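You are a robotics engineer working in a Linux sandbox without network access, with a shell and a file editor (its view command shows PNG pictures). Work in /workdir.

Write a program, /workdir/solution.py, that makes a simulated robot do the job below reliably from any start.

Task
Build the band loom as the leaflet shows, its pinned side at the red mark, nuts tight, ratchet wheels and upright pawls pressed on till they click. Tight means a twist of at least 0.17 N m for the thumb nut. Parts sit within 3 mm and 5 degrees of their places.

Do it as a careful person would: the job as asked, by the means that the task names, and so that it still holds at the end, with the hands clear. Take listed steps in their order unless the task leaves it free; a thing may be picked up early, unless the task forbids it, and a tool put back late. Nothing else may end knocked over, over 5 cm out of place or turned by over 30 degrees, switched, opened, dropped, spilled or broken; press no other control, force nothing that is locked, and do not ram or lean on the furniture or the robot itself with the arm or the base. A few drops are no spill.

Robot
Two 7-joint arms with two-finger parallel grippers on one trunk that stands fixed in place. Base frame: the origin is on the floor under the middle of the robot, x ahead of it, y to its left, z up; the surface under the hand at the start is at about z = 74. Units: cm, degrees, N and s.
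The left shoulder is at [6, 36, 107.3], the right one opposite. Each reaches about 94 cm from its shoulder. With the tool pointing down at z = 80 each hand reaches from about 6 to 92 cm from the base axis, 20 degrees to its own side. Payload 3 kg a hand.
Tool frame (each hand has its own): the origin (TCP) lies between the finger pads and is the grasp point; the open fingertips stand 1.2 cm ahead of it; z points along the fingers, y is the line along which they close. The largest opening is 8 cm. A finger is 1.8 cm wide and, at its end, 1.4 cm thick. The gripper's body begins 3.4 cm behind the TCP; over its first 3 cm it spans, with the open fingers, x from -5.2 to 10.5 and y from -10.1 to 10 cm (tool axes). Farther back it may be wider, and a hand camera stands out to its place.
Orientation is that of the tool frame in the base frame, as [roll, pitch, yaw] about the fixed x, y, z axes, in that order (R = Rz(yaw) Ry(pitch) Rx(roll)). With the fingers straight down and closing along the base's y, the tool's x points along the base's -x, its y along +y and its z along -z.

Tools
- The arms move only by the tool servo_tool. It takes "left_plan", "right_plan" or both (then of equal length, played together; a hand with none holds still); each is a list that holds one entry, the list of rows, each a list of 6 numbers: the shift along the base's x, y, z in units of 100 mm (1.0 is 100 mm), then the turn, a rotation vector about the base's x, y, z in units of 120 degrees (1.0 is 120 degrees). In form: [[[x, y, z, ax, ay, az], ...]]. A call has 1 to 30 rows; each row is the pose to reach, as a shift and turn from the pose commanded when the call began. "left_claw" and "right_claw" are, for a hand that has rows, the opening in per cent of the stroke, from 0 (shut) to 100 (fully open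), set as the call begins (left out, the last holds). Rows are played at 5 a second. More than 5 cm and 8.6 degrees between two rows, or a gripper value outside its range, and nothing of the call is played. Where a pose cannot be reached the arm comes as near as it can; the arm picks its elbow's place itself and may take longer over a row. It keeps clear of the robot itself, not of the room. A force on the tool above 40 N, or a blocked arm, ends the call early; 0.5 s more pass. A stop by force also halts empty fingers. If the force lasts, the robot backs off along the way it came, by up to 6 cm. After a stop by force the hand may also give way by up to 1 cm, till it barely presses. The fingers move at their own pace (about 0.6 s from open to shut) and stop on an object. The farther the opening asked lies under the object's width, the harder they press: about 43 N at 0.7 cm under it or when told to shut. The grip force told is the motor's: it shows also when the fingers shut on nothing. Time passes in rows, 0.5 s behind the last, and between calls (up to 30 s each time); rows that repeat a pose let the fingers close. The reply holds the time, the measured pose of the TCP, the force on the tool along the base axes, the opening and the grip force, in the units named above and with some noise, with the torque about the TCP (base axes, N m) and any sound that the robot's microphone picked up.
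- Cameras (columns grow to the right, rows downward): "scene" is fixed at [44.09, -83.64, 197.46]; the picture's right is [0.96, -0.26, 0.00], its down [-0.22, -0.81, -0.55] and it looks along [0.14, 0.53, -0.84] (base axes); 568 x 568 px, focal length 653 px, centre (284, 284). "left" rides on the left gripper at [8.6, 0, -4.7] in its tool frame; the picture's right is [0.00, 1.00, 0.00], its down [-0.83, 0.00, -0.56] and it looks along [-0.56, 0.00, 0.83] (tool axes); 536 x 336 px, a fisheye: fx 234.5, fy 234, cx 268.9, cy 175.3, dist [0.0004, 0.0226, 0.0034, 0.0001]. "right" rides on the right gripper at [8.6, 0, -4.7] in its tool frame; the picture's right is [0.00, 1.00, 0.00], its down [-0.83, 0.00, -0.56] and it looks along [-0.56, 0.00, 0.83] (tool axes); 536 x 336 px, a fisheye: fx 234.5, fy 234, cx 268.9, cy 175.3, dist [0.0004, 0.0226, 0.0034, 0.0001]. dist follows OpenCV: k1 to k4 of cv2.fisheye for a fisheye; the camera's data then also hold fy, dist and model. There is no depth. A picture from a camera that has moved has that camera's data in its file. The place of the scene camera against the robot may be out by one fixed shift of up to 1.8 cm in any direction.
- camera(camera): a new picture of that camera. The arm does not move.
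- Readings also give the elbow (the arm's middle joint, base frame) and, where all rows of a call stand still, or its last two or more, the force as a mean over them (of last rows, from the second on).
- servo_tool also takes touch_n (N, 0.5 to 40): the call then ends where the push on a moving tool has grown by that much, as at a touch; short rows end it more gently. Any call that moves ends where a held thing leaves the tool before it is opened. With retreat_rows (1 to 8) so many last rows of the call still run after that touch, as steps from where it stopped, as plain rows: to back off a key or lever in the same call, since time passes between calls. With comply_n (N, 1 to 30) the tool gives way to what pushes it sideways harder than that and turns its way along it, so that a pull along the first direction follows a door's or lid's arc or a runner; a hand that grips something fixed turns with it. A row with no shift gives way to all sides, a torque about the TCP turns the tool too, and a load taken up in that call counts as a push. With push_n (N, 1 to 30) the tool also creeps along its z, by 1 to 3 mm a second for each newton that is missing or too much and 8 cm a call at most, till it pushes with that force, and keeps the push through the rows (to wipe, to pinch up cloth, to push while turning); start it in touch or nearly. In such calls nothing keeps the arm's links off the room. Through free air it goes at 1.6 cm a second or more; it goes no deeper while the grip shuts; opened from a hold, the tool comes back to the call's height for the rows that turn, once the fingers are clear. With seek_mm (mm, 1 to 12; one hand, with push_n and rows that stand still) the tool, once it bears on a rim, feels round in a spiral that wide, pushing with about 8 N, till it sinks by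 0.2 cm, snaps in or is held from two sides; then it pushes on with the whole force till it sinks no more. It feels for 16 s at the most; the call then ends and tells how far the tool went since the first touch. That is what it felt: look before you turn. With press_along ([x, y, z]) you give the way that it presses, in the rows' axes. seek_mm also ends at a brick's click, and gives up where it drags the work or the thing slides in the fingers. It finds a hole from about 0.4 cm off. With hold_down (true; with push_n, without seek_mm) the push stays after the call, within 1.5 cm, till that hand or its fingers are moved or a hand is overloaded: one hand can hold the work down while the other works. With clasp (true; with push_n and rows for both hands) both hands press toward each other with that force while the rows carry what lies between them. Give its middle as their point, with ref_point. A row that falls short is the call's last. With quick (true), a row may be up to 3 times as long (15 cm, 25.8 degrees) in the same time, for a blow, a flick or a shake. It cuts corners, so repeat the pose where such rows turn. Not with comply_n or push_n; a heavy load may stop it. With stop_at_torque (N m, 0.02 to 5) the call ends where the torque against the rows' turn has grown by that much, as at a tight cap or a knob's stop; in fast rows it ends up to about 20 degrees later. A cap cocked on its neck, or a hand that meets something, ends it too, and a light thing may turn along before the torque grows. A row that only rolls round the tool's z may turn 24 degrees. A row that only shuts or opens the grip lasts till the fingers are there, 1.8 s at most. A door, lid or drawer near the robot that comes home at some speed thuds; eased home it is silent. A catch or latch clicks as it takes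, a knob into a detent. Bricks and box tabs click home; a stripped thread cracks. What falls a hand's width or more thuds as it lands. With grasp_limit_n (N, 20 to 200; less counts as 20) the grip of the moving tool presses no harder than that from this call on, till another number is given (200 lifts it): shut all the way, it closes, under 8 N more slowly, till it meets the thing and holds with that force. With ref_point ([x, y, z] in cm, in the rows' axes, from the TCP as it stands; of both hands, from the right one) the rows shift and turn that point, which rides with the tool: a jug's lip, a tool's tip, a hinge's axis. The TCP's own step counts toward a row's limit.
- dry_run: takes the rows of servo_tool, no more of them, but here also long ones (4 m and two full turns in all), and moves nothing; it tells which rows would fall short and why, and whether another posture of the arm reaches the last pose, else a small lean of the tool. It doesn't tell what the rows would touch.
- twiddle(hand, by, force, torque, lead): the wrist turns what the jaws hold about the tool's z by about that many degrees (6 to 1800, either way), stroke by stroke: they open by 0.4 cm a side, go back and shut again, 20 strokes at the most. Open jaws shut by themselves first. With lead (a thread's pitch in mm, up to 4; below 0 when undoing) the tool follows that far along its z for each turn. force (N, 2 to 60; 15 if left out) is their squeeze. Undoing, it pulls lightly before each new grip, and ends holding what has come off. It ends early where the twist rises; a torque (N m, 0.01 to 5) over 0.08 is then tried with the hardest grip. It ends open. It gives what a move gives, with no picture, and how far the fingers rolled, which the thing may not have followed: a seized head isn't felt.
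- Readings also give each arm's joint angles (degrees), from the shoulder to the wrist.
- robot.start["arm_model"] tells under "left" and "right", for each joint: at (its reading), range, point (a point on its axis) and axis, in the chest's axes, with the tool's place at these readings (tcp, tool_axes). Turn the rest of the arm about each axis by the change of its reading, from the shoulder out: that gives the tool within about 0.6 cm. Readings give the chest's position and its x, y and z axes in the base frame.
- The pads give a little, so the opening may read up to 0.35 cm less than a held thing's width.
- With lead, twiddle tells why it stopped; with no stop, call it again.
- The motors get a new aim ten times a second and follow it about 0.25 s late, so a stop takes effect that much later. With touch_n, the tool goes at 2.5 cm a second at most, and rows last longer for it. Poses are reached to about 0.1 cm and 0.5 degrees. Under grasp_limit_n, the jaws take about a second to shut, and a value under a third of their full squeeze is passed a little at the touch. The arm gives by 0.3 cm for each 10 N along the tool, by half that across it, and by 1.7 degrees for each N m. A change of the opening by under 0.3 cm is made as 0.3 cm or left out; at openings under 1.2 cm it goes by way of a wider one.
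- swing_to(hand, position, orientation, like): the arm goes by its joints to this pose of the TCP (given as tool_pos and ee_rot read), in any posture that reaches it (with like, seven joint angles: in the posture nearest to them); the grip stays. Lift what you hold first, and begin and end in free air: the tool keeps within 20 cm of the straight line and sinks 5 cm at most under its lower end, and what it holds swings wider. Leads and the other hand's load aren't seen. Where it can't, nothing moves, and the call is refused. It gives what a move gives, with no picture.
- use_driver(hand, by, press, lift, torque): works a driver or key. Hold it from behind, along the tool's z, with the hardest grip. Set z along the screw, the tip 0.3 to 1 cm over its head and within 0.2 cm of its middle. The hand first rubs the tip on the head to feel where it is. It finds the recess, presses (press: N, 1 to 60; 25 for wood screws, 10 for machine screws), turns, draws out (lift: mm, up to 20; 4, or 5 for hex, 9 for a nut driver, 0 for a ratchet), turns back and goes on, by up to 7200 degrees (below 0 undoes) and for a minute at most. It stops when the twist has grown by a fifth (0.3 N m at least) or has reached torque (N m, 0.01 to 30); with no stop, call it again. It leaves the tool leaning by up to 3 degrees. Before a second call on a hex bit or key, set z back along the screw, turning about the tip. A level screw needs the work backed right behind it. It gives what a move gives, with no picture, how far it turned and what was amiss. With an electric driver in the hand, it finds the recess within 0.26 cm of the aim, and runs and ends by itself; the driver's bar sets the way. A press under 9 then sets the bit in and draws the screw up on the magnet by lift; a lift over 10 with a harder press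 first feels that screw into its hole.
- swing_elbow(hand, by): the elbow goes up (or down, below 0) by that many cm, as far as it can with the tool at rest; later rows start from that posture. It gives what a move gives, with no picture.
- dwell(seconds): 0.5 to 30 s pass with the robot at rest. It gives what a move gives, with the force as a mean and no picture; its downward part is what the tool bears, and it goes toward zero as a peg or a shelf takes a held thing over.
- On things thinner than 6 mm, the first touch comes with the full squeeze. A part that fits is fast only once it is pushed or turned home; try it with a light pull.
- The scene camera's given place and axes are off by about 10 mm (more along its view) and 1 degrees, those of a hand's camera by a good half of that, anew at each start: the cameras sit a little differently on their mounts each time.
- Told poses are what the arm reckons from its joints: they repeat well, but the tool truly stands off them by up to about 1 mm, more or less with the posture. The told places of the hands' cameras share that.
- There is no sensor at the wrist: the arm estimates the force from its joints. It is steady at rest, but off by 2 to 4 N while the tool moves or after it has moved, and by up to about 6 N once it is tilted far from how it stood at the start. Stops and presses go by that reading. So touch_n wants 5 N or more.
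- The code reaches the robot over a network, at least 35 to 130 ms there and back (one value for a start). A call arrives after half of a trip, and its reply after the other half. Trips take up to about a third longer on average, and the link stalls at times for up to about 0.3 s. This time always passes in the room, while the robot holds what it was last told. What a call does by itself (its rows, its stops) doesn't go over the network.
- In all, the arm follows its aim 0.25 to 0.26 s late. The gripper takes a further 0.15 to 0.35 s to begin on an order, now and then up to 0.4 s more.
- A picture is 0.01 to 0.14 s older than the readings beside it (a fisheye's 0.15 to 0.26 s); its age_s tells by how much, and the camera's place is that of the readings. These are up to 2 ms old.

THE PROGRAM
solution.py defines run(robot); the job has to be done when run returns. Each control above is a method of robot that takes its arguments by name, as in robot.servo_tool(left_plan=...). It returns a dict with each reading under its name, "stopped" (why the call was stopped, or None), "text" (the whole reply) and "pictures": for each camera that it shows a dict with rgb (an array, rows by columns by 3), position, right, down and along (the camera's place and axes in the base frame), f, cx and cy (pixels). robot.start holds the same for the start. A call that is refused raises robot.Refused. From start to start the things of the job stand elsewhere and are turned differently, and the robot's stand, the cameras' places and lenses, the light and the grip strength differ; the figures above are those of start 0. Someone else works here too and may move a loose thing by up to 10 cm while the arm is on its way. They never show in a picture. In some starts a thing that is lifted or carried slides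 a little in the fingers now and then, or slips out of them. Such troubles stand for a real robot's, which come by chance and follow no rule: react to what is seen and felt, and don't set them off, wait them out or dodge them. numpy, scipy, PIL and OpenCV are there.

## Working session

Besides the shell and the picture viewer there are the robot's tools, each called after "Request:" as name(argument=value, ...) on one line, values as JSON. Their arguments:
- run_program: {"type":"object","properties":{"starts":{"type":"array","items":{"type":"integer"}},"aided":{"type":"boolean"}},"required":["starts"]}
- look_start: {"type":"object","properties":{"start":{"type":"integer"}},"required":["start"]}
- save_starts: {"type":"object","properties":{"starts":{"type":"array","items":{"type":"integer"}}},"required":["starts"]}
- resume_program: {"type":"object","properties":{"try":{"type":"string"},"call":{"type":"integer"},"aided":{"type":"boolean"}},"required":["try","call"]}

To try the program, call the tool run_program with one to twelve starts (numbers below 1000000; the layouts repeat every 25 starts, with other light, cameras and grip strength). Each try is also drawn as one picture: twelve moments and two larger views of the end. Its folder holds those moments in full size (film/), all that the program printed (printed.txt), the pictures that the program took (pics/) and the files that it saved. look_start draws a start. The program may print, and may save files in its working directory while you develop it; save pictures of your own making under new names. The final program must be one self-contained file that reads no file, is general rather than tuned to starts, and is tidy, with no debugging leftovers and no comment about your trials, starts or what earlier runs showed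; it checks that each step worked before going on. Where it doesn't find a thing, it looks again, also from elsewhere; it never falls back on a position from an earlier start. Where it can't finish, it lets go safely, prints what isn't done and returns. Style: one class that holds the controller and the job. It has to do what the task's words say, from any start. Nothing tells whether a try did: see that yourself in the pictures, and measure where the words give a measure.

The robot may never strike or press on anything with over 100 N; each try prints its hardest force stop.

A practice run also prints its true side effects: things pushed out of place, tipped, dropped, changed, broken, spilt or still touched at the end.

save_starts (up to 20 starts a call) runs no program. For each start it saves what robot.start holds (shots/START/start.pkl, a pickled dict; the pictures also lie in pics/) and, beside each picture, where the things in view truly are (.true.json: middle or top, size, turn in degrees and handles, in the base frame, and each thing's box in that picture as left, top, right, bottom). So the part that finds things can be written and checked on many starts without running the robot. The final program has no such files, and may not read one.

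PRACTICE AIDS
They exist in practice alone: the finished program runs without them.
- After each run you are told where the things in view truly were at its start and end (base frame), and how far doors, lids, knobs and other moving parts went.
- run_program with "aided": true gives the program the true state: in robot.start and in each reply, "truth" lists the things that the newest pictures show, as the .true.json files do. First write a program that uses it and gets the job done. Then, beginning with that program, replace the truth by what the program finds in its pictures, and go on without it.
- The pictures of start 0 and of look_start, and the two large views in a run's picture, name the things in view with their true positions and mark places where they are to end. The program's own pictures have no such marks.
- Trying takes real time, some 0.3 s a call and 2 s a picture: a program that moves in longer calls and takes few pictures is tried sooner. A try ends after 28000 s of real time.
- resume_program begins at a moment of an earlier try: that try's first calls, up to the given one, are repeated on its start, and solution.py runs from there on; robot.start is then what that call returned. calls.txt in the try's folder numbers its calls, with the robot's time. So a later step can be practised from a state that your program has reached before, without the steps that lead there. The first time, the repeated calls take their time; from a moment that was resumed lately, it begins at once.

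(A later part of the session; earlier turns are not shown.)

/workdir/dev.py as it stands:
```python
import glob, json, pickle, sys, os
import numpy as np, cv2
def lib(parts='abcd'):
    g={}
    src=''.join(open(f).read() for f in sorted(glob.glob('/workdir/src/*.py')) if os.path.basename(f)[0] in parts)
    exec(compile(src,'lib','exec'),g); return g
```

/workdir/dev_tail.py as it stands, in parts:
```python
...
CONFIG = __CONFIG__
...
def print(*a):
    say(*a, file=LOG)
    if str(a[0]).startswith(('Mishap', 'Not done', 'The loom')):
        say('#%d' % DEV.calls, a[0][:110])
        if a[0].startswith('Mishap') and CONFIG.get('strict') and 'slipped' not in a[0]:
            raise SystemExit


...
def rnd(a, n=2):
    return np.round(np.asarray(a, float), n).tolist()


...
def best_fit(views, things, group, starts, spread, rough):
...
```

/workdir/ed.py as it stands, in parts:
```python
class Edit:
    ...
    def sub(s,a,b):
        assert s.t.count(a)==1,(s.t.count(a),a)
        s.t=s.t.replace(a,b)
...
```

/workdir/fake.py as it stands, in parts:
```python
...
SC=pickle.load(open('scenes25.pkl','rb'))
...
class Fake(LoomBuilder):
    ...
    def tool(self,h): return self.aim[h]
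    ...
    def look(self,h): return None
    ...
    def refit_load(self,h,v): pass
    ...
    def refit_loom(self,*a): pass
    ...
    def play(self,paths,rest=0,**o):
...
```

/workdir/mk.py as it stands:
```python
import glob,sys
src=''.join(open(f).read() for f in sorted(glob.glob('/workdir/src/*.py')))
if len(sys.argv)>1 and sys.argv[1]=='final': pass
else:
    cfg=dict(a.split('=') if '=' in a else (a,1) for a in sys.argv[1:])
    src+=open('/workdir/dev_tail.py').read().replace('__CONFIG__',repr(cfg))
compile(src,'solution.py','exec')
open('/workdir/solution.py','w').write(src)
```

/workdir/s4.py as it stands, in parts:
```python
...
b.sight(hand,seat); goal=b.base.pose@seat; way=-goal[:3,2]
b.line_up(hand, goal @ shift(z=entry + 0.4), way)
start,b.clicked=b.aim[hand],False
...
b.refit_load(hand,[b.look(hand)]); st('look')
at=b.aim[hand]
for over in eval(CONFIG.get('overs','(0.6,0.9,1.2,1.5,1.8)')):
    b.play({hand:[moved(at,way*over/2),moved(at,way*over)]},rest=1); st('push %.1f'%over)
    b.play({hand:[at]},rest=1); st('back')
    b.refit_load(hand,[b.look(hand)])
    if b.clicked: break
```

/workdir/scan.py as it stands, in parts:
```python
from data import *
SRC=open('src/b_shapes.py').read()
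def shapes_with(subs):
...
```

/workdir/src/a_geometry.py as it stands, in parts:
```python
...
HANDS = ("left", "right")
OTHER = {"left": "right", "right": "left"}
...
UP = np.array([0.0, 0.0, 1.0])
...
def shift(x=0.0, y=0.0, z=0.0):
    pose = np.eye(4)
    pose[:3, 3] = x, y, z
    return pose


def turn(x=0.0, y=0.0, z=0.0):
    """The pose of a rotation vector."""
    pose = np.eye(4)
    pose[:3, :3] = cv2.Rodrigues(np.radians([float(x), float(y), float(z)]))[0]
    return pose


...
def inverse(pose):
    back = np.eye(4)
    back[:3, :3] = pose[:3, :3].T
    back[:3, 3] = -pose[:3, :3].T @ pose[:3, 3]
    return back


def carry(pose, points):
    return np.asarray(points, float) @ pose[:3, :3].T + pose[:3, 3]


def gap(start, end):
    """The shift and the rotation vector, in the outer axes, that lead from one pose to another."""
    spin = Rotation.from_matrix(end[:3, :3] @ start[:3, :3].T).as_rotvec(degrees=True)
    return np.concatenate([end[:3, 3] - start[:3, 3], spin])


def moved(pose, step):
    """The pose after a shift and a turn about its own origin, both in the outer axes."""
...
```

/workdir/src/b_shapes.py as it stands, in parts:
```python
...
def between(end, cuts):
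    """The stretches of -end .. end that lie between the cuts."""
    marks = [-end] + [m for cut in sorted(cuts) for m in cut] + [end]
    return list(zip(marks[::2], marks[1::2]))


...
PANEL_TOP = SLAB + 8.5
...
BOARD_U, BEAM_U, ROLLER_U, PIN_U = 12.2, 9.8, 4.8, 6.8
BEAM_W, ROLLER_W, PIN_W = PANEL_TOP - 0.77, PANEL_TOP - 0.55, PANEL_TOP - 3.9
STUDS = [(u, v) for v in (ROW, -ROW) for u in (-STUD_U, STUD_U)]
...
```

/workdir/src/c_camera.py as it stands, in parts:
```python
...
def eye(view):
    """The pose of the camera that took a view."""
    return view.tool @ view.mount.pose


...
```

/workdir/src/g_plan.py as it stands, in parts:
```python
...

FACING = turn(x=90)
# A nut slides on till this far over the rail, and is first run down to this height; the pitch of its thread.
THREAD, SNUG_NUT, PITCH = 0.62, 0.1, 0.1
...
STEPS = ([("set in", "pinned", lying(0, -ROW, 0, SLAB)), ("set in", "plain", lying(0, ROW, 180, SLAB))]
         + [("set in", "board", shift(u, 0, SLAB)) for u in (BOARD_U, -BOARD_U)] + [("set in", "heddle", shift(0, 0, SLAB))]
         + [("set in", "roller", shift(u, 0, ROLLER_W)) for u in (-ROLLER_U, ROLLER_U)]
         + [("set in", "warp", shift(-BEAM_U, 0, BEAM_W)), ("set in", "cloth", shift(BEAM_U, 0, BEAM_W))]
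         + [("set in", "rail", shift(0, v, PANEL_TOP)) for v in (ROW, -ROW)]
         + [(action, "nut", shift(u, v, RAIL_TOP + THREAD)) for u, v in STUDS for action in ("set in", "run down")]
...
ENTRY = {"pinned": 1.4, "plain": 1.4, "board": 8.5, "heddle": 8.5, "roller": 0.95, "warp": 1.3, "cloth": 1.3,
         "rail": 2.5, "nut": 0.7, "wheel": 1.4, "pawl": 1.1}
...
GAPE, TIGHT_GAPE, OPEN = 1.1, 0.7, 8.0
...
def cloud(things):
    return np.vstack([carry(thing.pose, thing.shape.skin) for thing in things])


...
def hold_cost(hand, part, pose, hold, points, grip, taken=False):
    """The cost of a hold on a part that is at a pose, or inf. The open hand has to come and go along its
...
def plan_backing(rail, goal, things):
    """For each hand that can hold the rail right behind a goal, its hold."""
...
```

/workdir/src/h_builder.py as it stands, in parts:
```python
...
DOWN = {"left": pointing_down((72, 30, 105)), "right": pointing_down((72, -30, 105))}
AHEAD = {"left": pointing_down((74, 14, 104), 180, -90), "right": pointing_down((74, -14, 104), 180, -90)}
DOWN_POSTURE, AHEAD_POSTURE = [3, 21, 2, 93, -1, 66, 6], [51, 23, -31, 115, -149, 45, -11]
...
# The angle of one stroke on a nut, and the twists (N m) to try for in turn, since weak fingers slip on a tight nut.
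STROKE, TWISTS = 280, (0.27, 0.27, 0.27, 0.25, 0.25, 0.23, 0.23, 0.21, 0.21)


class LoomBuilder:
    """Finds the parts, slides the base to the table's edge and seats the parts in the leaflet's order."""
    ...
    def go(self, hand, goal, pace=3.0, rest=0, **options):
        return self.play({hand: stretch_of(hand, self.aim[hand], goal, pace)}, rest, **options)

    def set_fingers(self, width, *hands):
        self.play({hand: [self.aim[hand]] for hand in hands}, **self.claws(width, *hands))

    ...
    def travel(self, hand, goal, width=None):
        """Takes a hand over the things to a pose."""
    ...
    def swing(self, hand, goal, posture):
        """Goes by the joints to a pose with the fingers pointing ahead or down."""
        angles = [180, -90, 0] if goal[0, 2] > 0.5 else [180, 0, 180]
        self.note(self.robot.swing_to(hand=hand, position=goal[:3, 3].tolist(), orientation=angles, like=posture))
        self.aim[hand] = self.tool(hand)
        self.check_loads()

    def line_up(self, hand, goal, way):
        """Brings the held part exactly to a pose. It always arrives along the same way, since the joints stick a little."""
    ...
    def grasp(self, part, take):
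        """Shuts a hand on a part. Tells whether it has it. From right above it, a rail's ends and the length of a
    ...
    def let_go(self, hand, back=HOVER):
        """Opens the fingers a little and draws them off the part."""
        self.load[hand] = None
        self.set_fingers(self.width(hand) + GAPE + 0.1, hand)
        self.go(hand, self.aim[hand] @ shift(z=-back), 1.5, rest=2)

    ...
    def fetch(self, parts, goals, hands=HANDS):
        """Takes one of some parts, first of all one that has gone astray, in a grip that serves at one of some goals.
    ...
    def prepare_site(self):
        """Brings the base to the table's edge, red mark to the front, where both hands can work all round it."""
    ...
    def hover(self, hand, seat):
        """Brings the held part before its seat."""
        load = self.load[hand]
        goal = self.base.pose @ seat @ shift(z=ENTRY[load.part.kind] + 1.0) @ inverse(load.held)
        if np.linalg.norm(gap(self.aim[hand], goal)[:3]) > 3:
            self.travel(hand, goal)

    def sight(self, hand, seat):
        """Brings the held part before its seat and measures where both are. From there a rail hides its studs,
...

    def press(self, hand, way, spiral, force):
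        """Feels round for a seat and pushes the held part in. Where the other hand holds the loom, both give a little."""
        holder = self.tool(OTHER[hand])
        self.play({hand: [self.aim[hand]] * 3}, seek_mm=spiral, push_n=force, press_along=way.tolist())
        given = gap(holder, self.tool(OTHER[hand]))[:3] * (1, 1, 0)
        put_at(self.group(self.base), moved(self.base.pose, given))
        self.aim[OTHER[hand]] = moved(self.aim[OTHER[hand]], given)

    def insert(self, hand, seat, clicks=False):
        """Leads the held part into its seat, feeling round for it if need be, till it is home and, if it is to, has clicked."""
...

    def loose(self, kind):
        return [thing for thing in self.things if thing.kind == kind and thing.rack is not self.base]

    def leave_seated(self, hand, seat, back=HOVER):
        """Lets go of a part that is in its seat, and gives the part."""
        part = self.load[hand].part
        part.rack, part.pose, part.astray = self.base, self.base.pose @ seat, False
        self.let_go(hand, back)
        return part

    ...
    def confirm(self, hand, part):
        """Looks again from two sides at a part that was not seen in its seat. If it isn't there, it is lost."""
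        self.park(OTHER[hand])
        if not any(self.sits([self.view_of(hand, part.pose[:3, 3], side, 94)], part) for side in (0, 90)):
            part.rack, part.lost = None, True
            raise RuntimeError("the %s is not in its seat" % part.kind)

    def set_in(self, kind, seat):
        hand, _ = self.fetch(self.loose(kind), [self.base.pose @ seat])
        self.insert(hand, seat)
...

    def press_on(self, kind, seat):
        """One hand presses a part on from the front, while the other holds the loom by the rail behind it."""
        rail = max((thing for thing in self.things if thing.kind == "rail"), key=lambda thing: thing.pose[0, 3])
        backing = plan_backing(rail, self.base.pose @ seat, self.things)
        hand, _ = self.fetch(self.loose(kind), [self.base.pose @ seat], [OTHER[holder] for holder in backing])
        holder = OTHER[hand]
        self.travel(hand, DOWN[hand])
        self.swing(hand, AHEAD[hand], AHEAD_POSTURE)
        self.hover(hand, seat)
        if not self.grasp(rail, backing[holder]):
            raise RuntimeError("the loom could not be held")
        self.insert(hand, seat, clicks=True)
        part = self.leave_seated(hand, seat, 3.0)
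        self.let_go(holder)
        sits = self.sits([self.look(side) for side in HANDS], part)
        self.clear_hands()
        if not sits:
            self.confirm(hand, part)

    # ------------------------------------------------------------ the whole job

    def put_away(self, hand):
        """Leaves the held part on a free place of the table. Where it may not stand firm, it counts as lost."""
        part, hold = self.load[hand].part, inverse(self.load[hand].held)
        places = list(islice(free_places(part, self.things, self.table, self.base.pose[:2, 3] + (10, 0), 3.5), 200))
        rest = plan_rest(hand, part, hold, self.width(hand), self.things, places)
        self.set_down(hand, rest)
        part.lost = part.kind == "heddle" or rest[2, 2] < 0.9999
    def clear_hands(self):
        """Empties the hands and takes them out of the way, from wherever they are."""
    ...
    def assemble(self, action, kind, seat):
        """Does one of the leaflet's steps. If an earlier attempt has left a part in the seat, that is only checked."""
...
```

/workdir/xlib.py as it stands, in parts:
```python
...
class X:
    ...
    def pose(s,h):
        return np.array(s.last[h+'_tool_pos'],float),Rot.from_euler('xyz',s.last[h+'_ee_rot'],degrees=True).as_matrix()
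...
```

Request:
resume_program(try="032_start27", call=880)

```text
start 27: the program ran to its end; ended at 1843 s after 39 calls; force stops 0; side effects: wr loom pawl0 is still touched; wr loom rail1 is still touched; picture: runs/033_start27/film.png
truly, at the start (base frame, cm): loom base middle [72.7, -9.1, 80.5], turned -84.0 degrees; pinned side panel middle [67.7, 12.7, 79.3], turned -4.0 degrees; plain side panel middle [68.2, 19.2, 79.3], turned 176.0 degrees; end board middle [75.7, 38.5, 76.9], turned -107.0 degrees; end board middle [74.3, 34.0, 76.9], turned -107.0 degrees; rigid heddle middle [72.9, 29.2, 82.2], turned -107.0 degrees; warp beam middle [73.0, -35.3, 76.9], turned -97.0 degrees; guide roller middle [72.1, -47.3, 76.9], turned -97.0 degrees; top rail middle [55.0, -7.9, 74.6], turned -88.0 degrees; cloth beam middle [72.2, -41.2, 76.9], turned -97.0 degrees; guide roller middle [71.5, -52.2, 76.9], turned -97.0 degrees; top rail middle [60.3, -9.5, 74.6], turned -87.0 degrees; ratchet wheel middle [88.0, -34.6, 75.1], turned 158.0 degrees; pawl middle [58.5, 26.3, 74.6], turned -98.0 degrees; ratchet wheel middle [88.8, -50.3, 75.1], turned -13.0 degrees; pawl middle [63.2, 32.1, 74.6], turned 61.0 degrees
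truly, at the end (base frame, cm): loom base middle [62.0, -8.0, 80.5], turned -95.0 degrees; pinned side panel middle [56.7, -7.6, 79.5], turned -95.0 degrees; plain side panel middle [66.8, -8.4, 79.5], turned 85.0 degrees; end board middle [63.1, 4.1, 78.5], turned 85.0 degrees; end board middle [60.9, -20.1, 78.5], turned 85.0 degrees; rigid heddle middle [62.1, -8.0, 83.8], turned -94.0 degrees; warp beam middle [62.2, 1.8, 83.7], turned -95.0 degrees; guide roller middle [61.7, -12.8, 83.9], turned -95.0 degrees; top rail middle [57.3, -7.7, 85.1], turned -95.0 degrees; cloth beam middle [60.6, -17.7, 83.7], turned -95.0 degrees; guide roller middle [62.5, -3.3, 83.9], turned 85.0 degrees; top rail middle [66.7, -8.5, 85.1], turned -95.0 degrees; ratchet wheel middle [56.1, 2.3, 83.7], turned -95.0 degrees; pawl middle [55.3, -14.2, 81.9], turned -95.0 degrees; ratchet wheel middle [54.5, -17.2, 83.7], turned 85.0 degrees; pawl middle [56.5, -0.8, 81.9], turned -95.0 degrees
```

```bash
cd /workdir; ls runs | tail -3; grep -v "fit[0-9]\|best[0-9]\|colour" runs/033_start27/log.txt | cut -c1-240; cat fake_all.txt | cut -c1-330; pgrep -f fake.py
```

```text
032_start48
032_start61
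033_start27
   pick pawl left at [56.7, 26.6, 75.5] z[0.0, -0.0, -1.0] w1.8 cost 1.0 -> [55.9, -14.2, 80.6]
   #887 closed True w1.71 grip 28 q[4, 30, 4, 131, -7, 17, -171]
   #891 swing_to {'hand': 'left', 'position': [74.0, 14.0, 104.0], 'orientation': [180, -90, 0], 'like': [51, 23, -31, 115, -149, 45, -11]} stop=- l p[74.01, 13.95, 104.01] F[0.0, 2.9, -0.3] w1.71
q [48.9, 22.5, -28.8, 115.2, -148.9, 45.2, -11.4]
q [68.8, 51.9, -9.2, 105.4, -117.4, 72.1, -16.7]
   #898 closed True w1.51 grip 28 q[11, 30, 8, 108, -7, 39, -58]
   #900 held pawl [0.02, -0.03, -0.06, 0.0, -0.08, -0.25]
   #903 lined up in 3: miss [-0.062, -0.003, 0.038, -0.185, -0.152, -0.004]
lined t1825.3 depth [-0.04, 0.01, 1.44] F[-0.2, 2.1, -0.3] holder [66.16, -14.91, 86.04] F[-3.8, -0.6, 0.5] click False | 
   #904 servo_tool {'touch_n': 7} stop=stopped in row 5 (left hand): the force on the tool changed by as much l p[53.44, -14.18, 80.08] F[-0.9, 1.3, 0.5] w1.71
touch t1826.8 depth [-0.01, -0.1, 1.08] F[-0.9, 1.3, 0.5] holder [66.18, -14.91, 86.04] F[-1.5, -2.4, -0.8] click False | stopped in row 5 (left hand): the force on the tool changed by as much as was asked; the commanded pose now lies on th
   #905 servo_tool {'seek_mm': 3, 'push_n': 8, 'press_along': [0.9967801039338409, -0.08018085898689703, -0.0006739835093694907]} stop=stopped in row 3 (left hand): it sank and bears again, or is held from l p[54.36, -14.14, 79.98] F[-2.0, 
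   #905 TEXT the left tool went since the first touch: [0.92, 0.08, -0.08] | stopped in row 3 (left hand): it sank and bears again, or is held from two sides; the commanded pose is now the measured one
seek t1831.1 depth [-0.11, 0.01, 0.16] F[-2.0, 4.0, -0.8] holder [66.18, -14.91, 86.04] F[-0.9, -2.6, -0.5] click False | stopped in row 3 (left hand): it sank and bears again, or is held from two sides; the commanded pose is now the measur
   #907 held pawl [-0.01, -0.03, 0.02, -0.0, 0.15, -0.19]
look t1832.2 depth [-0.12, 0.02, 0.15] F[-1.4, 3.7, -0.6] holder [66.18, -14.91, 86.04] F[-0.9, -2.5, -0.5] click False | 
push 0.6 t1833.6 depth [-0.13, 0.02, 0.11] F[-13.3, 9.5, 3.4] holder [66.18, -14.91, 86.04] F[0.5, -2.8, -0.5] click False | 
back t1834.6 depth [-0.14, 0.02, 0.14] F[-2.1, 3.9, -0.4] holder [66.18, -14.91, 86.04] F[-0.7, -2.7, -0.6] click False | 
   #911 held pawl [0.01, 0.01, -0.01, 0.0, 0.12, -0.21]
push 0.9 t1837.1 depth [-0.14, -0.02, -0.06] F[-16.1, 9.5, 3.5] holder [66.3, -14.93, 86.06] F[4.4, -2.4, -0.1] click False | 
back t1838.2 depth [-0.16, 0.02, 0.14] F[-0.6, 2.5, 0.1] holder [66.3, -14.93, 86.06] F[2.9, -2.7, -0.2] click False | 
   #915 held pawl [0.01, 0.01, -0.01, -0.01, 0.03, -0.23]
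   #916 TEXT heard: snap
push 1.2 t1840.7 depth [-0.15, -0.05, -0.3] F[-18.4, 11.1, 6.0] holder [66.37, -14.95, 86.06] F[6.0, -2.1, -0.5] click True | 
back t1841.7 depth [-0.15, 0.02, -0.11] F[3.9, 0.1, -0.9] holder [66.18, -14.99, 86.07] F[-2.5, -4.9, -0.7] click True | 
   #919 held pawl [0.05, 0.0, -0.14, -0.02, 0.19, -0.26]
== end: call 919 t=1843 cpu=3
0 26s  rai:L0>(72,60) rai:L0>(75,54) nut:R0>(57,-42) slide(60,-10,-90) pin:L0 pla:L0 boa:L33>(78,-6) boa:R0 boa:L33>(78,-6) boa:R0 hed:L0 rol:R0 rol:R0 war:R0 clo:R0 rai:L0 rai:L0 nut:R0 nut:R0 nut:R0 nut:R0 whe:R18 whe:R18 paw:L0 paw:L0
1 96s  rai:L0>(72,69) rai:L0>(75,63) nut:R0>(57,-48) slide(60,-2,-90) pin:L0 pla:L7 boa:L33>(78,-6) boa:R0 boa:L33>(78,-6) boa:R0 hed:L0 rol:R0 rol:R0 war:R20 clo:R0 rai:L0 rai:L0 nut:R0 nut:R0 nut:R0 nut:R0 whe:R30>(72,-6) whe:R0 DRAG FAIL RuntimeError('the wheel is out of reach')
2 27s  rai:L0>(72,60) rai:L0>(75,54) nut:R0>(60,-54) nut:R0>(66,-60) slide(60,-13,-90) slide(60,-8,-90) pin:L0 pla:L0 boa:L33>(78,-6) boa:R0 boa:L33>(78,-6) boa:R0 hed:L0 rol:R0 rol:R0 war:R0 clo:R0 rai:L0 rai:L0 nut:R0 nut:R0 nut:R0 nut:R0 whe:R18 whe:R26>(72,-9) whe:R0 paw:L0 paw:L0
3 32s  rai:L0>(78,54) rai:L0>(81,48) slide(65,-15,-90) pin:L7 pla:L7 boa:L33>(63,9) boa:R0 boa:L33>(63,9) boa:L0 hed:L0 rol:R0 rol:R0 war:R0 clo:R0 rai:L0 rai:L0 nut:R0 nut:R0 nut:R0 nut:R0 whe:R26>(81,-15) whe:R0 whe:R26>(63,9) whe:L0 paw:L0 paw:L0
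4 25s  rai:L0>(72,60) rai:L0>(75,54) slide(60,-11,-90) pin:L0 pla:L0 boa:L33>(78,-6) boa:R0 boa:L35>(78,-6) boa:R0 hed:L0 rol:R0 rol:R0 war:R0 clo:R0 rai:L0 rai:L0 nut:R0 nut:R0 nut:R0 nut:R0 whe:R0 whe:R18 paw:L0 paw:L27>(78,3) paw:L10 FAIL RuntimeError('the left hand has no room where it is to go')
5 24s  rai:L0>(72,66) rai:L0>(75,60) nut:R0>(57,-48) slide(60,-7,-90) pin:L0 pla:L0 boa:L33>(78,-6) boa:R0 boa:L33>(78,-6) boa:R0 hed:L0 rol:R0 rol:R0 war:R0 clo:R0 rai:L0 rai:L0 nut:R0 nut:R0 nut:R0 nut:R0 whe:R0 whe:R10 paw:L0 paw:L0
6 27s  rai:L0>(72,54) rai:L0>(75,48) nut:R0>(57,-66) slide(60,-15,-90) pin:L0 pla:L0 boa:L33>(78,-6) boa:R0 boa:L33>(78,-6) boa:R0 hed:L0 rol:R0 rol:R0 war:R0 clo:R0 rai:L0 rai:L0 nut:R0 nut:R0 nut:R0 nut:R0 whe:R0 whe:R0>(72,-3) whe:L0 paw:L0 paw:R0>(72,-3) paw:L0
7 22s  rai:L0>(72,60) rai:L0>(75,54) nut:R0>(81,-45) slide(60,-11,-90) pin:L0 pla:L7 boa:L33>(78,-6) boa:R0 boa:L33>(78,-6) boa:R0 hed:L0 rol:R0 rol:R0 war:R0 clo:R0 rai:L0 rai:L0 nut:R0 nut:R0 nut:R0 nut:R0 whe:R0 whe:R30>(72,-9) whe:R0 paw:L0 paw:L0
8 25s  rai:L0>(72,66) rai:L0>(75,60) nut:R0>(57,-45) slide(60,-5,-90) pin:L0 pla:L7 boa:L33>(78,-6) boa:R0 boa:L33>(78,-6) boa:R0 hed:L0 rol:R0 rol:R0 war:R0 clo:R0 rai:L0 rai:L0 nut:R0 nut:R0 nut:R0 nut:R0 whe:R26>(75,-3) whe:R0 whe:R30>(75,-3) whe:R0 paw:L0 paw:L0
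9 91s  rai:L0>(78,69) rai:R0>(78,-48) nut:R0>(63,-57) slide(65,5,-90) pin:L0 pla:L0 boa:L33>(63,30) boa:L0 boa:L35>(81,15) boa:L0 hed:L0 rol:R48=PASS>(81,12) rol:L0 rol:R0 war:R10 clo:R0 rai:L0 rai:R0 nut:L10>(78,15) nut:L0 nut:R0 nut:R0 nut:R0 whe:R18 whe:R18 paw:L0 paw:L0
10 38s  rai:L0>(78,60) rai:L0>(81,54) nut:R0>(69,-60) slide(65,-9,-90) pin:L0 pla:L14 boa:L33>(60,18) boa:R0 boa:L33>(60,15) boa:L0 hed:L0 rol:R0 rol:R0 war:R0 clo:R0 rai:L0 rai:L0 nut:R0 nut:R0 nut:R0 nut:R0 whe:R10 whe:R25>(63,18) whe:L0 paw:L0 paw:L0
11 29s  rai:L0>(72,66) rai:L0>(75,60) slide(70,-4,-177) slide(60,-4,-90) pin:L0 pla:L0 boa:L33>(78,-6) boa:R0 boa:L40>(78,-6) boa:R0 hed:L0 rol:R0 rol:R0 war:R0 clo:R0 rai:L0 rai:L0 nut:R0 nut:R0 nut:R0 nut:R0 whe:R26>(75,-3) whe:R0 whe:R26>(75,-3) whe:R0 paw:L0 paw:L0
12 31s  rai:L0>(57,33) rai:L0>(72,54) rai:L0>(75,48) nut:R0>(81,-48) slide(60,-16,-90) pin:L0 pla:L7 boa:L33>(78,-6) boa:R0 boa:L33>(78,-6) boa:R0 hed:L0 rol:R0 rol:R0 war:R0 clo:R0 rai:L0 rai:L0 nut:R0 nut:R0 nut:R0 nut:R0 whe:R0 whe:R30>(72,-6) whe:L0 paw:L0 paw:L0
13 24s  rai:L0>(72,60) rai:L0>(75,54) slide(60,-9,-90) pin:L0 pla:L0 boa:L33>(78,-6) boa:R0 boa:L33>(78,-6) boa:R0 hed:L0 rol:R0 rol:R0 war:R0 clo:R0 rai:L0 rai:L0 nut:R0 nut:R0 nut:R0 nut:R0 whe:R10 whe:R18 paw:L0 paw:L15>(75,-3) paw:R0
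14 23s  rai:L0>(72,66) rai:L0>(75,60) slide(60,-3,-90) pin:L0 pla:L0 boa:L33>(78,-6) boa:R0 boa:L33>(78,-6) boa:R0 hed:L0 rol:R0 rol:R0 war:R0 clo:R0 rai:L0 rai:L0 nut:R0 nut:R0 nut:R0 nut:R0 whe:R18 whe:R18 paw:L0 paw:L0
15 27s  rai:L0>(72,60) rai:L0>(75,54) slide(60,-10,-90) pin:L0 pla:L14 boa:L33>(78,-6) boa:R0 boa:L33>(78,-6) boa:R0 hed:L0 rol:R0 rol:R0 war:R0 clo:R0 rai:L0 rai:L0 nut:R0 nut:R0 nut:R0 nut:R0 whe:R0 whe:R36>(75,-6) whe:R0 paw:L0 paw:L15>(75,-3) paw:R0
16 23s  rai:L0>(72,66) rai:L0>(75,60) slide(60,-5,-90) pin:L0 pla:L0 boa:L33>(78,-6) boa:R0 boa:L33>(78,-6) boa:R0 hed:L0 rol:R0 rol:R0 war:R0 clo:R0 rai:L0 rai:L0 nut:R0 nut:R0 nut:R0 nut:R0 whe:R0 whe:R10 paw:L0 paw:L0
17 27s  rai:L0>(72,60) rai:L0>(75,54) nut:R0>(66,-54) slide(60,-10,-90) pin:L0 pla:L0 boa:L33>(78,-6) boa:R0 boa:L33>(78,-6) boa:R0 hed:L0 rol:R0 rol:R0 war:R23>(78,-9) war:R0 clo:R0 rai:L0 rai:L0 nut:R0 nut:R0 nut:R0 nut:R0 whe:R10 whe:R18 paw:L0 paw:L0
18 24s  rai:L0>(72,69) rai:L0>(75,63) nut:R0>(81,-27) slide(60,4,-90) pin:L0 pla:L0 boa:L33>(78,6) boa:L0 boa:L33>(78,6) boa:L0 hed:L8 rol:R0 rol:R0 war:R0 clo:R0 rai:L0 rai:L0 nut:L0 nut:R0 nut:R0 nut:R0 whe:R0 whe:R18 paw:L0 paw:L0
19 24s  rai:L0>(72,60) rai:L0>(75,54) slide(60,-10,-90) pin:L0 pla:L0 boa:L33>(78,-6) boa:R0 boa:L33>(78,-6) boa:R0 hed:L0 rol:R0 rol:R0 war:R0 clo:R0 rai:L0 rai:L0 nut:R0 nut:R0 nut:R0 nut:R0 whe:R0 whe:R26>(72,-9) whe:R0 paw:L0 paw:L0
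20 27s  rai:L0>(72,69) rai:L0>(75,63) nut:R0>(81,-18) slide(60,4,-90) pin:L0 pla:L0 boa:L33>(78,6) boa:L0 boa:L33>(78,6) boa:L0 hed:L0 rol:R0 rol:R0 war:R0 clo:R0 rai:L0 rai:L0 nut:L0 nut:R0 nut:R0 nut:R0 whe:R18 whe:R30>(75,0) whe:R0 paw:L0 paw:L0>(78,3) paw:L0
21 22s  rai:L0>(72,66) rai:L0>(75,60) nut:R0>(57,-57) slide(60,-5,-90) pin:L0 pla:L0 boa:L33>(78,-6) boa:R0 boa:L35>(78,-6) boa:R0 hed:L0 rol:R0 rol:R0 war:R0 clo:R0 rai:L0 rai:L0 nut:R0 nut:R0 nut:R0 nut:R0 whe:R10 whe:R18 paw:L0 paw:L0
22 23s  rai:L0>(72,54) rai:L0>(75,48) slide(60,-15,-90) pin:L0 pla:L0 boa:L33>(78,-6) boa:R0 boa:L33>(78,-6) boa:R0 hed:L0 rol:R0 rol:R0 war:R0 clo:R0 rai:L0 rai:L0 nut:R0 nut:R0 nut:R0 nut:R0 whe:R0 whe:R10>(72,-3) whe:L0 paw:L0 paw:L0
23 110s  rai:L0>(78,69) rai:L0>(78,60) slide(65,4,-90) pin:L0 pla:L0 boa:L33>(81,18) boa:L0 boa:L33>(81,15) boa:L0 hed:L0 rol:R48=PASS>(81,12) rol:L0 rol:R0 war:R14=PASS>(81,9) war:L10 clo:R0 rai:L0 rai:L0 nut:L10>(78,15) nut:L0 nut:R0 nut:R0 nut:R0 whe:R10 whe:R18 paw:L0 paw:L0>(81,12) paw:L0
24 24s  rai:L0>(72,54) rai:L0>(75,48) nut:R0>(57,-60) nut:R0>(81,-57) slide(60,-14,-90) pin:L0 pla:L7 boa:L33>(78,-6) boa:R0 boa:L33>(78,-6) boa:R0 hed:L0 rol:R0 rol:R0 war:R0 clo:R0 rai:L0 rai:L0 nut:R0 nut:R0 nut:R0 nut:R0 whe:R10 whe:R18 paw:R0 paw:L0
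```

```bash
cd /workdir && python3 - <<'E'
s=open('s4.py').read()
i=s.index("at=b.aim[hand]")
s=s[:i]+'''at=b.aim[hand]
def seen(tag):
    v=[b.look(h) for h in HANDS]; part.pose=b.base.pose@seat
    b.refit_loom(v); part.pose=b.base.pose@seat
    f=best_fit(v,b.things,[part],[part.pose@turn(z=a) for a in (0,10,-10,25,-25,50,-50,90,-90,180)],(0.15,0.15,0.2,2,2,4),(0.1,0.1,0.15,0.5,0.5,4))
    print(tag,'share %.2f'%f.share,rnd(gap(np.eye(4),inverse(b.base.pose@seat)@part.pose)))
if V=='a':
  for over in eval(CONFIG.get('overs','(0.6,0.9,1.2,1.5,1.8)')):
    b.play({hand:[moved(at,way*over/2),moved(at,way*over)]},rest=1); st('push %.1f'%over)
    b.play({hand:[at]},rest=1); st('back')
    b.refit_load(hand,[b.look(hand)])
    if b.clicked and not CONFIG.get('on'): break
else:
    b.leave_seated(hand,seat,3.0); seen('released')
    b.robot.dwell(seconds=4); seen('later')
    b.set_fingers(0,hand)
    tip=b.aim[hand].copy(); tip[:3,3]=carry(b.base.pose@seat,(0,0,1.2+0.15+1.2+0.5))
    b.go(hand,tip,1.0,rest=2); part.pose=b.base.pose@seat; st('before')
    b.go(hand,moved(tip,way*1.2),0.25,touch_n=6); st('touch'); print(rnd(carry(inverse(b.base.pose@seat),b.tool(hand)[:3,3])))
    at=b.aim[hand]
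    for over in (1.0,1.4,1.8):
        b.play({hand:[moved(at,way*over/2),moved(at,way*over)]},rest=1); st('push %.1f'%over)
        b.play({hand:[at]},rest=1); st('back')
        if b.clicked: break
    b.go(hand,moved(at,-3*way),1.0,rest=2); seen('end')
'''
open('s4.py','w').write(s)
E
python3 mk.py from=032_start27/ck_28.pkl script=s4.py var=b; cat > f1.py <<'E'
from fake import *
import fake
s=int(sys.argv[1]); b=Fake(SC[s]); b.prepare_site()
for st in STEPS[:25]: b.assemble(*st)
r=b.robot; b.robot=None; pickle.dump({k:v for k,v in b.__dict__.items()},open('v/fake_%d.pkl'%s,'wb'))
E
(python3 f1.py 1; python3 f1.py 4) > /dev/null 2>&1 &
```

```text
(no output)
```

Request:
resume_program(try="032_start27", call=880)

```text
start 27: the program ran to its end; ended at 1855 s after 47 calls; force stops 0; side effects: wr loom rail1 is still touched; picture: runs/034_start27/film.png
truly, at the start (base frame, cm): loom base middle [72.7, -9.1, 80.5], turned -84.0 degrees; pinned side panel middle [67.7, 12.7, 79.3], turned -4.0 degrees; plain side panel middle [68.2, 19.2, 79.3], turned 176.0 degrees; end board middle [75.7, 38.5, 76.9], turned -107.0 degrees; end board middle [74.3, 34.0, 76.9], turned -107.0 degrees; rigid heddle middle [72.9, 29.2, 82.2], turned -107.0 degrees; warp beam middle [73.0, -35.3, 76.9], turned -97.0 degrees; guide roller middle [72.1, -47.3, 76.9], turned -97.0 degrees; top rail middle [55.0, -7.9, 74.6], turned -88.0 degrees; cloth beam middle [72.2, -41.2, 76.9], turned -97.0 degrees; guide roller middle [71.5, -52.2, 76.9], turned -97.0 degrees; top rail middle [60.3, -9.5, 74.6], turned -87.0 degrees; ratchet wheel middle [88.0, -34.6, 75.1], turned 158.0 degrees; pawl middle [58.5, 26.3, 74.6], turned -98.0 degrees; ratchet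 wheel middle [88.8, -50.3, 75.1], turned -13.0 degrees; pawl middle [63.2, 32.1, 74.6], turned 61.0 degrees
truly, at the end (base frame, cm): loom base middle [62.2, -8.0, 80.5], turned -95.0 degrees; pinned side panel middle [56.9, -7.6, 79.5], turned -95.0 degrees; plain side panel middle [67.0, -8.4, 79.5], turned 85.0 degrees; end board middle [63.2, 4.1, 78.5], turned 85.0 degrees; end board middle [61.2, -20.2, 78.5], turned 85.0 degrees; rigid heddle middle [62.3, -8.0, 83.8], turned -94.0 degrees; warp beam middle [62.4, 1.8, 83.7], turned -94.0 degrees; guide roller middle [61.9, -12.8, 83.9], turned -95.0 degrees; top rail middle [57.5, -7.7, 85.1], turned -95.0 degrees; cloth beam middle [60.9, -17.7, 83.7], turned -95.0 degrees; guide roller middle [62.7, -3.3, 83.9], turned 85.0 degrees; top rail middle [66.9, -8.5, 85.1], turned -95.0 degrees; ratchet wheel middle [56.3, 2.3, 83.7], turned -95.0 degrees; pawl middle [55.6, -14.3, 81.9], turned -95.0 degrees; ratchet wheel middle [54.8, -17.2, 83.7], turned 85.0 degrees; pawl middle [56.7, -0.8, 81.9], turned -95.0 degrees
```

```bash
cd /workdir; grep -v "fit[0-9]\|best[0-9]\|colour" runs/034_start27/log.txt | cut -c1-200 | tail -n +10; ls runs/034_start27/pics | tail -12
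```

```text
   #903 servo_tool {'touch_n': 7} stop=stopped in row 4 (left hand): the force on the tool changed by as much l p[53.45, -14.08, 80.12] F[-2.1, 1.5, -0.7] w1.71
touch t1824.6 depth [0.01, 0.01, 1.06] F[-2.1, 1.5, -0.7] holder [66.16, -14.91, 86.11] F[-2.2, -2.5, -1.2] click False | stopped in row 4 (left hand): the force on the tool changed by as much as was 
   #904 servo_tool {'seek_mm': 3, 'push_n': 8, 'press_along': [0.9967380202796777, -0.08070287432672946, -0.000604155905963996]} stop=stopped in row 3 (left hand): it sank and bears again, or is held 
   #904 TEXT the left tool went since the first touch: [0.18, 0.08, -0.04] | heard: snap | stopped in row 3 (left hand): it sank and bears again, or is held from two sides; the commanded pose is now t
seek t1829.9 depth [-0.1, 0.07, 0.04] F[-0.2, 1.4, 0.1] holder [66.24, -14.88, 86.12] F[-0.5, -1.8, -2.1] click True | stopped in row 3 (left hand): it sank and bears again, or is held from two sides;
   #906 held pawl [-0.03, -0.01, 0.01, 0.0, 0.15, -0.25]
look t1831.0 depth [-0.12, 0.08, 0.04] F[0.6, 1.2, 0.9] holder [66.24, -14.88, 86.12] F[-1.0, -2.0, -2.0] click True | 
   seated pawl off [-0.12, 0.08, 0.04, 0.04, -0.13, -0.0]
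released share 0.96 [-0.15, 0.07, -0.01, -0.04, 0.03, 0.66]
later share 0.98 [-0.13, 0.07, 0.0, 0.56, -0.27, 0.54]
before t1846.8 depth [0.0, 0.0, 0.0] F[-1.5, 0.2, -0.3] holder [66.23, -14.89, 86.12] F[-1.2, -2.3, -2.2] click True | 
   #920 servo_tool {'touch_n': 6} stop=stopped in row 5 (left hand): the force on the tool changed by as much l p[53.59, -13.95, 80.59] F[-1.9, 2.2, 0.6] w0.00
touch t1848.3 depth [0.0, 0.0, 0.0] F[-1.9, 2.2, 0.6] holder [66.24, -14.89, 86.12] F[-1.3, -1.7, -2.1] click True | stopped in row 5 (left hand): the force on the tool changed by as much as was asked
[-0.02, 0.07, 2.42]
push 1.0 t1849.6 depth [0.0, 0.0, 0.0] F[-19.1, 10.3, 5.5] holder [66.45, -14.95, 86.1] F[7.6, -1.9, -2.5] click True | 
back t1850.6 depth [0.0, 0.0, 0.0] F[-1.3, 3.7, -0.1] holder [66.42, -14.96, 86.1] F[4.1, -2.7, -2.4] click True | 
end share 0.97 [-0.19, 0.04, -0.05, -0.27, 0.13, 0.74]
== end: call 927 t=1855 cpu=2
974_left.json
974_left.png
976_right.json
976_right.png
979_left.json
979_left.png
981_right.json
981_right.png
989_left.json
989_left.png
991_right.json
991_right.png
```

```bash
cd /workdir && sed -i 's/^b.line_up(hand, goal @ shift(z=entry + 0.4), way)/b.line_up(hand, goal @ shift(float(CONFIG.get("dx",0)),0,entry + 0.4), way)/' s4.py && python3 mk.py from=032_start27/ck_28.pkl script=s4.py var=b dx=-0.1; ls v/fake_*
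```

```text
v/fake_1.pkl
v/fake_4.pkl
```

Request:
resume_program(try="032_start27", call=880)

```text
start 27: the program ran to its end; ended at 1849 s after 45 calls; force stops 0; side effects: wr loom rail1 is still touched; picture: runs/035_start27/film.png
truly, at the start (base frame, cm): loom base middle [72.7, -9.1, 80.5], turned -84.0 degrees; pinned side panel middle [67.7, 12.7, 79.3], turned -4.0 degrees; plain side panel middle [68.2, 19.2, 79.3], turned 176.0 degrees; end board middle [75.7, 38.5, 76.9], turned -107.0 degrees; end board middle [74.3, 34.0, 76.9], turned -107.0 degrees; rigid heddle middle [72.9, 29.2, 82.2], turned -107.0 degrees; warp beam middle [73.0, -35.3, 76.9], turned -97.0 degrees; guide roller middle [72.1, -47.3, 76.9], turned -97.0 degrees; top rail middle [55.0, -7.9, 74.6], turned -88.0 degrees; cloth beam middle [72.2, -41.2, 76.9], turned -97.0 degrees; guide roller middle [71.5, -52.2, 76.9], turned -97.0 degrees; top rail middle [60.3, -9.5, 74.6], turned -87.0 degrees; ratchet wheel middle [88.0, -34.6, 75.1], turned 158.0 degrees; pawl middle [58.5, 26.3, 74.6], turned -98.0 degrees; ratchet wheel middle [88.8, -50.3, 75.1], turned -13.0 degrees; pawl middle [63.2, 32.1, 74.6], turned 61.0 degrees
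truly, at the end (base frame, cm): loom base middle [62.1, -8.0, 80.5], turned -94.0 degrees; pinned side panel middle [56.8, -7.6, 79.5], turned -94.0 degrees; plain side panel middle [66.8, -8.4, 79.5], turned 86.0 degrees; end board middle [63.1, 4.1, 78.5], turned 86.0 degrees; end board middle [61.1, -20.2, 78.5], turned 86.0 degrees; rigid heddle middle [62.1, -8.0, 83.8], turned -94.0 degrees; warp beam middle [62.3, 1.8, 83.7], turned -94.0 degrees; guide roller middle [61.8, -12.8, 83.9], turned -94.0 degrees; top rail middle [57.4, -7.7, 85.1], turned -94.0 degrees; cloth beam middle [60.8, -17.8, 83.7], turned -95.0 degrees; guide roller middle [62.6, -3.3, 83.9], turned 86.0 degrees; top rail middle [66.8, -8.5, 85.1], turned -94.0 degrees; ratchet wheel middle [56.2, 2.3, 83.7], turned -94.0 degrees; pawl middle [55.5, -14.3, 81.9], turned -94.0 degrees; ratchet wheel middle [54.7, -17.2, 83.7], turned 85.0 degrees; pawl middle [56.5, -0.8, 81.9], turned -94.0 degrees
```

```bash
cd /workdir; grep -v "fit[0-9]\|best[0-9]\|colour" runs/035_start27/log.txt | cut -c1-200 | tail -n +9
```

```text
lined t1821.5 depth [-0.08, -0.03, 1.53] F[0.0, 2.5, 0.7] holder [66.17, -14.95, 86.03] F[-4.9, -2.7, -1.1] click False | 
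   #902 servo_tool {'touch_n': 7} stop=stopped in row 7 (left hand): the force on the tool changed by as much l p[54.35, -14.17, 79.98] F[-1.3, 3.0, 0.0] w1.71
touch t1823.7 depth [-0.11, 0.0, 0.15] F[-1.3, 3.0, 0.0] holder [66.18, -14.95, 86.03] F[-1.6, -3.0, -1.1] click False | stopped in row 7 (left hand): the force on the tool changed by as much as was a
   #904 held pawl [-0.03, 0.03, 0.01, -0.01, 0.14, -0.3]
look t1824.8 depth [-0.15, -0.03, 0.14] F[-1.2, 2.6, 0.0] holder [66.18, -14.95, 86.03] F[-1.2, -2.9, -1.2] click False | 
   seated pawl off [-0.15, -0.03, 0.14, 0.01, -0.16, 0.31]
released share 0.97 [-0.24, 0.11, 0.09, 0.11, 0.44, 0.19]
later share 0.97 [-0.25, 0.11, 0.07, 0.38, 0.57, 0.36]
before t1840.8 depth [0.0, 0.0, 0.0] F[0.2, 2.4, -0.5] holder [66.17, -14.95, 86.03] F[-1.0, -2.9, -1.2] click False | 
   #918 servo_tool {'touch_n': 6} stop=stopped in row 4 (left hand): the force on the tool changed by as much l p[53.37, -14.12, 80.59] F[-4.1, 2.2, 1.1] w0.00
touch t1842.3 depth [0.0, 0.0, 0.0] F[-4.1, 2.2, 1.1] holder [66.17, -14.95, 86.03] F[-0.8, -2.5, -0.9] click False | stopped in row 4 (left hand): the force on the tool changed by as much as was aske
[-0.01, -0.01, 2.53]
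   #919 TEXT heard: snap
push 1.0 t1843.5 depth [0.0, 0.0, 0.0] F[-17.6, 8.6, 5.9] holder [66.31, -14.99, 86.05] F[5.3, -2.2, -0.9] click True | 
back t1844.5 depth [0.0, 0.0, 0.0] F[-0.7, 2.8, -0.4] holder [66.31, -14.99, 86.05] F[3.7, -2.4, -1.0] click True | 
end share 0.97 [-0.18, 0.05, -0.05, -0.78, 0.21, -0.46]
== end: call 925 t=1849 cpu=2
```

```bash
cd /workdir && for k in wheel pawl; do grep -h "seated $k off" runs/032_*/log.txt | python3 -c "
import sys,numpy as np
a=np.array([eval(l.split('off')[1]) for l in sys.stdin]); print('$k',len(a),a.mean(0).round(2),a.std(0).round(2))"; done; grep -h -B6 "seated wheel" runs/032_start27/log.txt runs/032_start39/log.txt | grep -v "fit[0-9]\|best[0-9]\|colour" | cut -c1-250 | sed 's/stop=.* l p/ l p/; s/stop=.* r p/ r p/; s/press_along.*}//' | head -24
```

```text
wheel 17 [ 0.03 -0.08 -0.22 -0.06  0.03  0.13] [0.3  0.1  0.17 0.95 1.13 0.27]
pawl 14 [-0.16  0.18 -0.2  -0.7  -0.9  -0.07] [0.04 0.22 0.13 1.26 0.72 0.56]
   #760 held wheel [0.13, 0.03, -0.13, -0.03, 1.52, 0.07]
   #762 lined up in 2: miss [-0.043, 0.013, -0.012, -0.141, -0.263, 0.153]
   #764 servo_tool {'seek_mm': 3, 'push_n': 30, '  r p[52.42, 2.43, 83.55] F[-0.6, -2.7, -1.9
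   #764 TEXT the right tool went since the first touch: [0.5, 0.11, 0.03] | heard: snap | stopped in row 3 (right hand): it sank and bears again, or is held from two sides; the commanded pose is now the measured one
   seated wheel off [-0.15, -0.03, -0.04, -1.17, -0.32, 0.04]
--
   #814 held wheel [-0.12, 0.01, 0.14, 0.01, 0.2, 0.0]
   #816 lined up in 2: miss [0.042, 0.03, 0.027, 0.201, 0.156, -0.243]
   #817 servo_tool {'touch_n': 7}  r p[50.62, -17.17, 83.84] F[-0.5, -1.1, -2.0] w2.30
   #818 servo_tool {'seek_mm': 3, 'push_n': 30, '  r p[53.06, -17.32, 83.62] F[-0.4, -2.3, -1
   #818 TEXT the right tool went since the first touch: [2.36, -0.17, -0.19] | heard: snap | stopped in row 3 (right hand): it sank and bears again, or is held from two sides; the commanded pose is now the measured one
   seated wheel off [0.42, -0.23, -0.48, -0.13, 1.64, 0.11]
--
   #897 held wheel [0.04, 0.02, -0.04, -0.02, 0.23, 0.04]
   #898 lined up in 1: miss [-0.071, 0.014, 0.023, -0.296, 0.167, 0.003]
   #900 servo_tool {'seek_mm': 3, 'push_n': 30, '  r p[52.24, 6.65, 83.79] F[0.3, -2.6, -0.3] 
   #900 TEXT the right tool went since the first touch: [0.6, 0.22, 0.11] | heard: snap | stopped in row 3 (right hand): it sank and bears again, or is held from two sides; the commanded pose is now the measured one
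   seated wheel off [-0.14, 0.03, -0.06, -0.74, -0.66, -0.05]
--
   #954 held wheel [0.07, 0.02, -0.04, 0.0, 0.22, 0.17]
   #956 lined up in 2: miss [0.009, -0.041, 0.012, -0.033, 0.214, -0.273]
   #957 servo_tool {'touch_n': 7}  r p[51.43, -12.91, 83.54] F[-1.3, -1.8, 2.2] w2.25
   #958 servo_tool {'seek_mm': 3, 'push_n': 30, '  r p[52.09, -12.98, 83.7] F[0.7, -1.2, 0.4] 
   #958 TEXT the right tool went since the first touch: [0.66, -0.1, 0.16] | heard: snap | stopped in row 3 (right hand): it sank and bears again, or is held from two sides; the commanded pose is now the measured one
```

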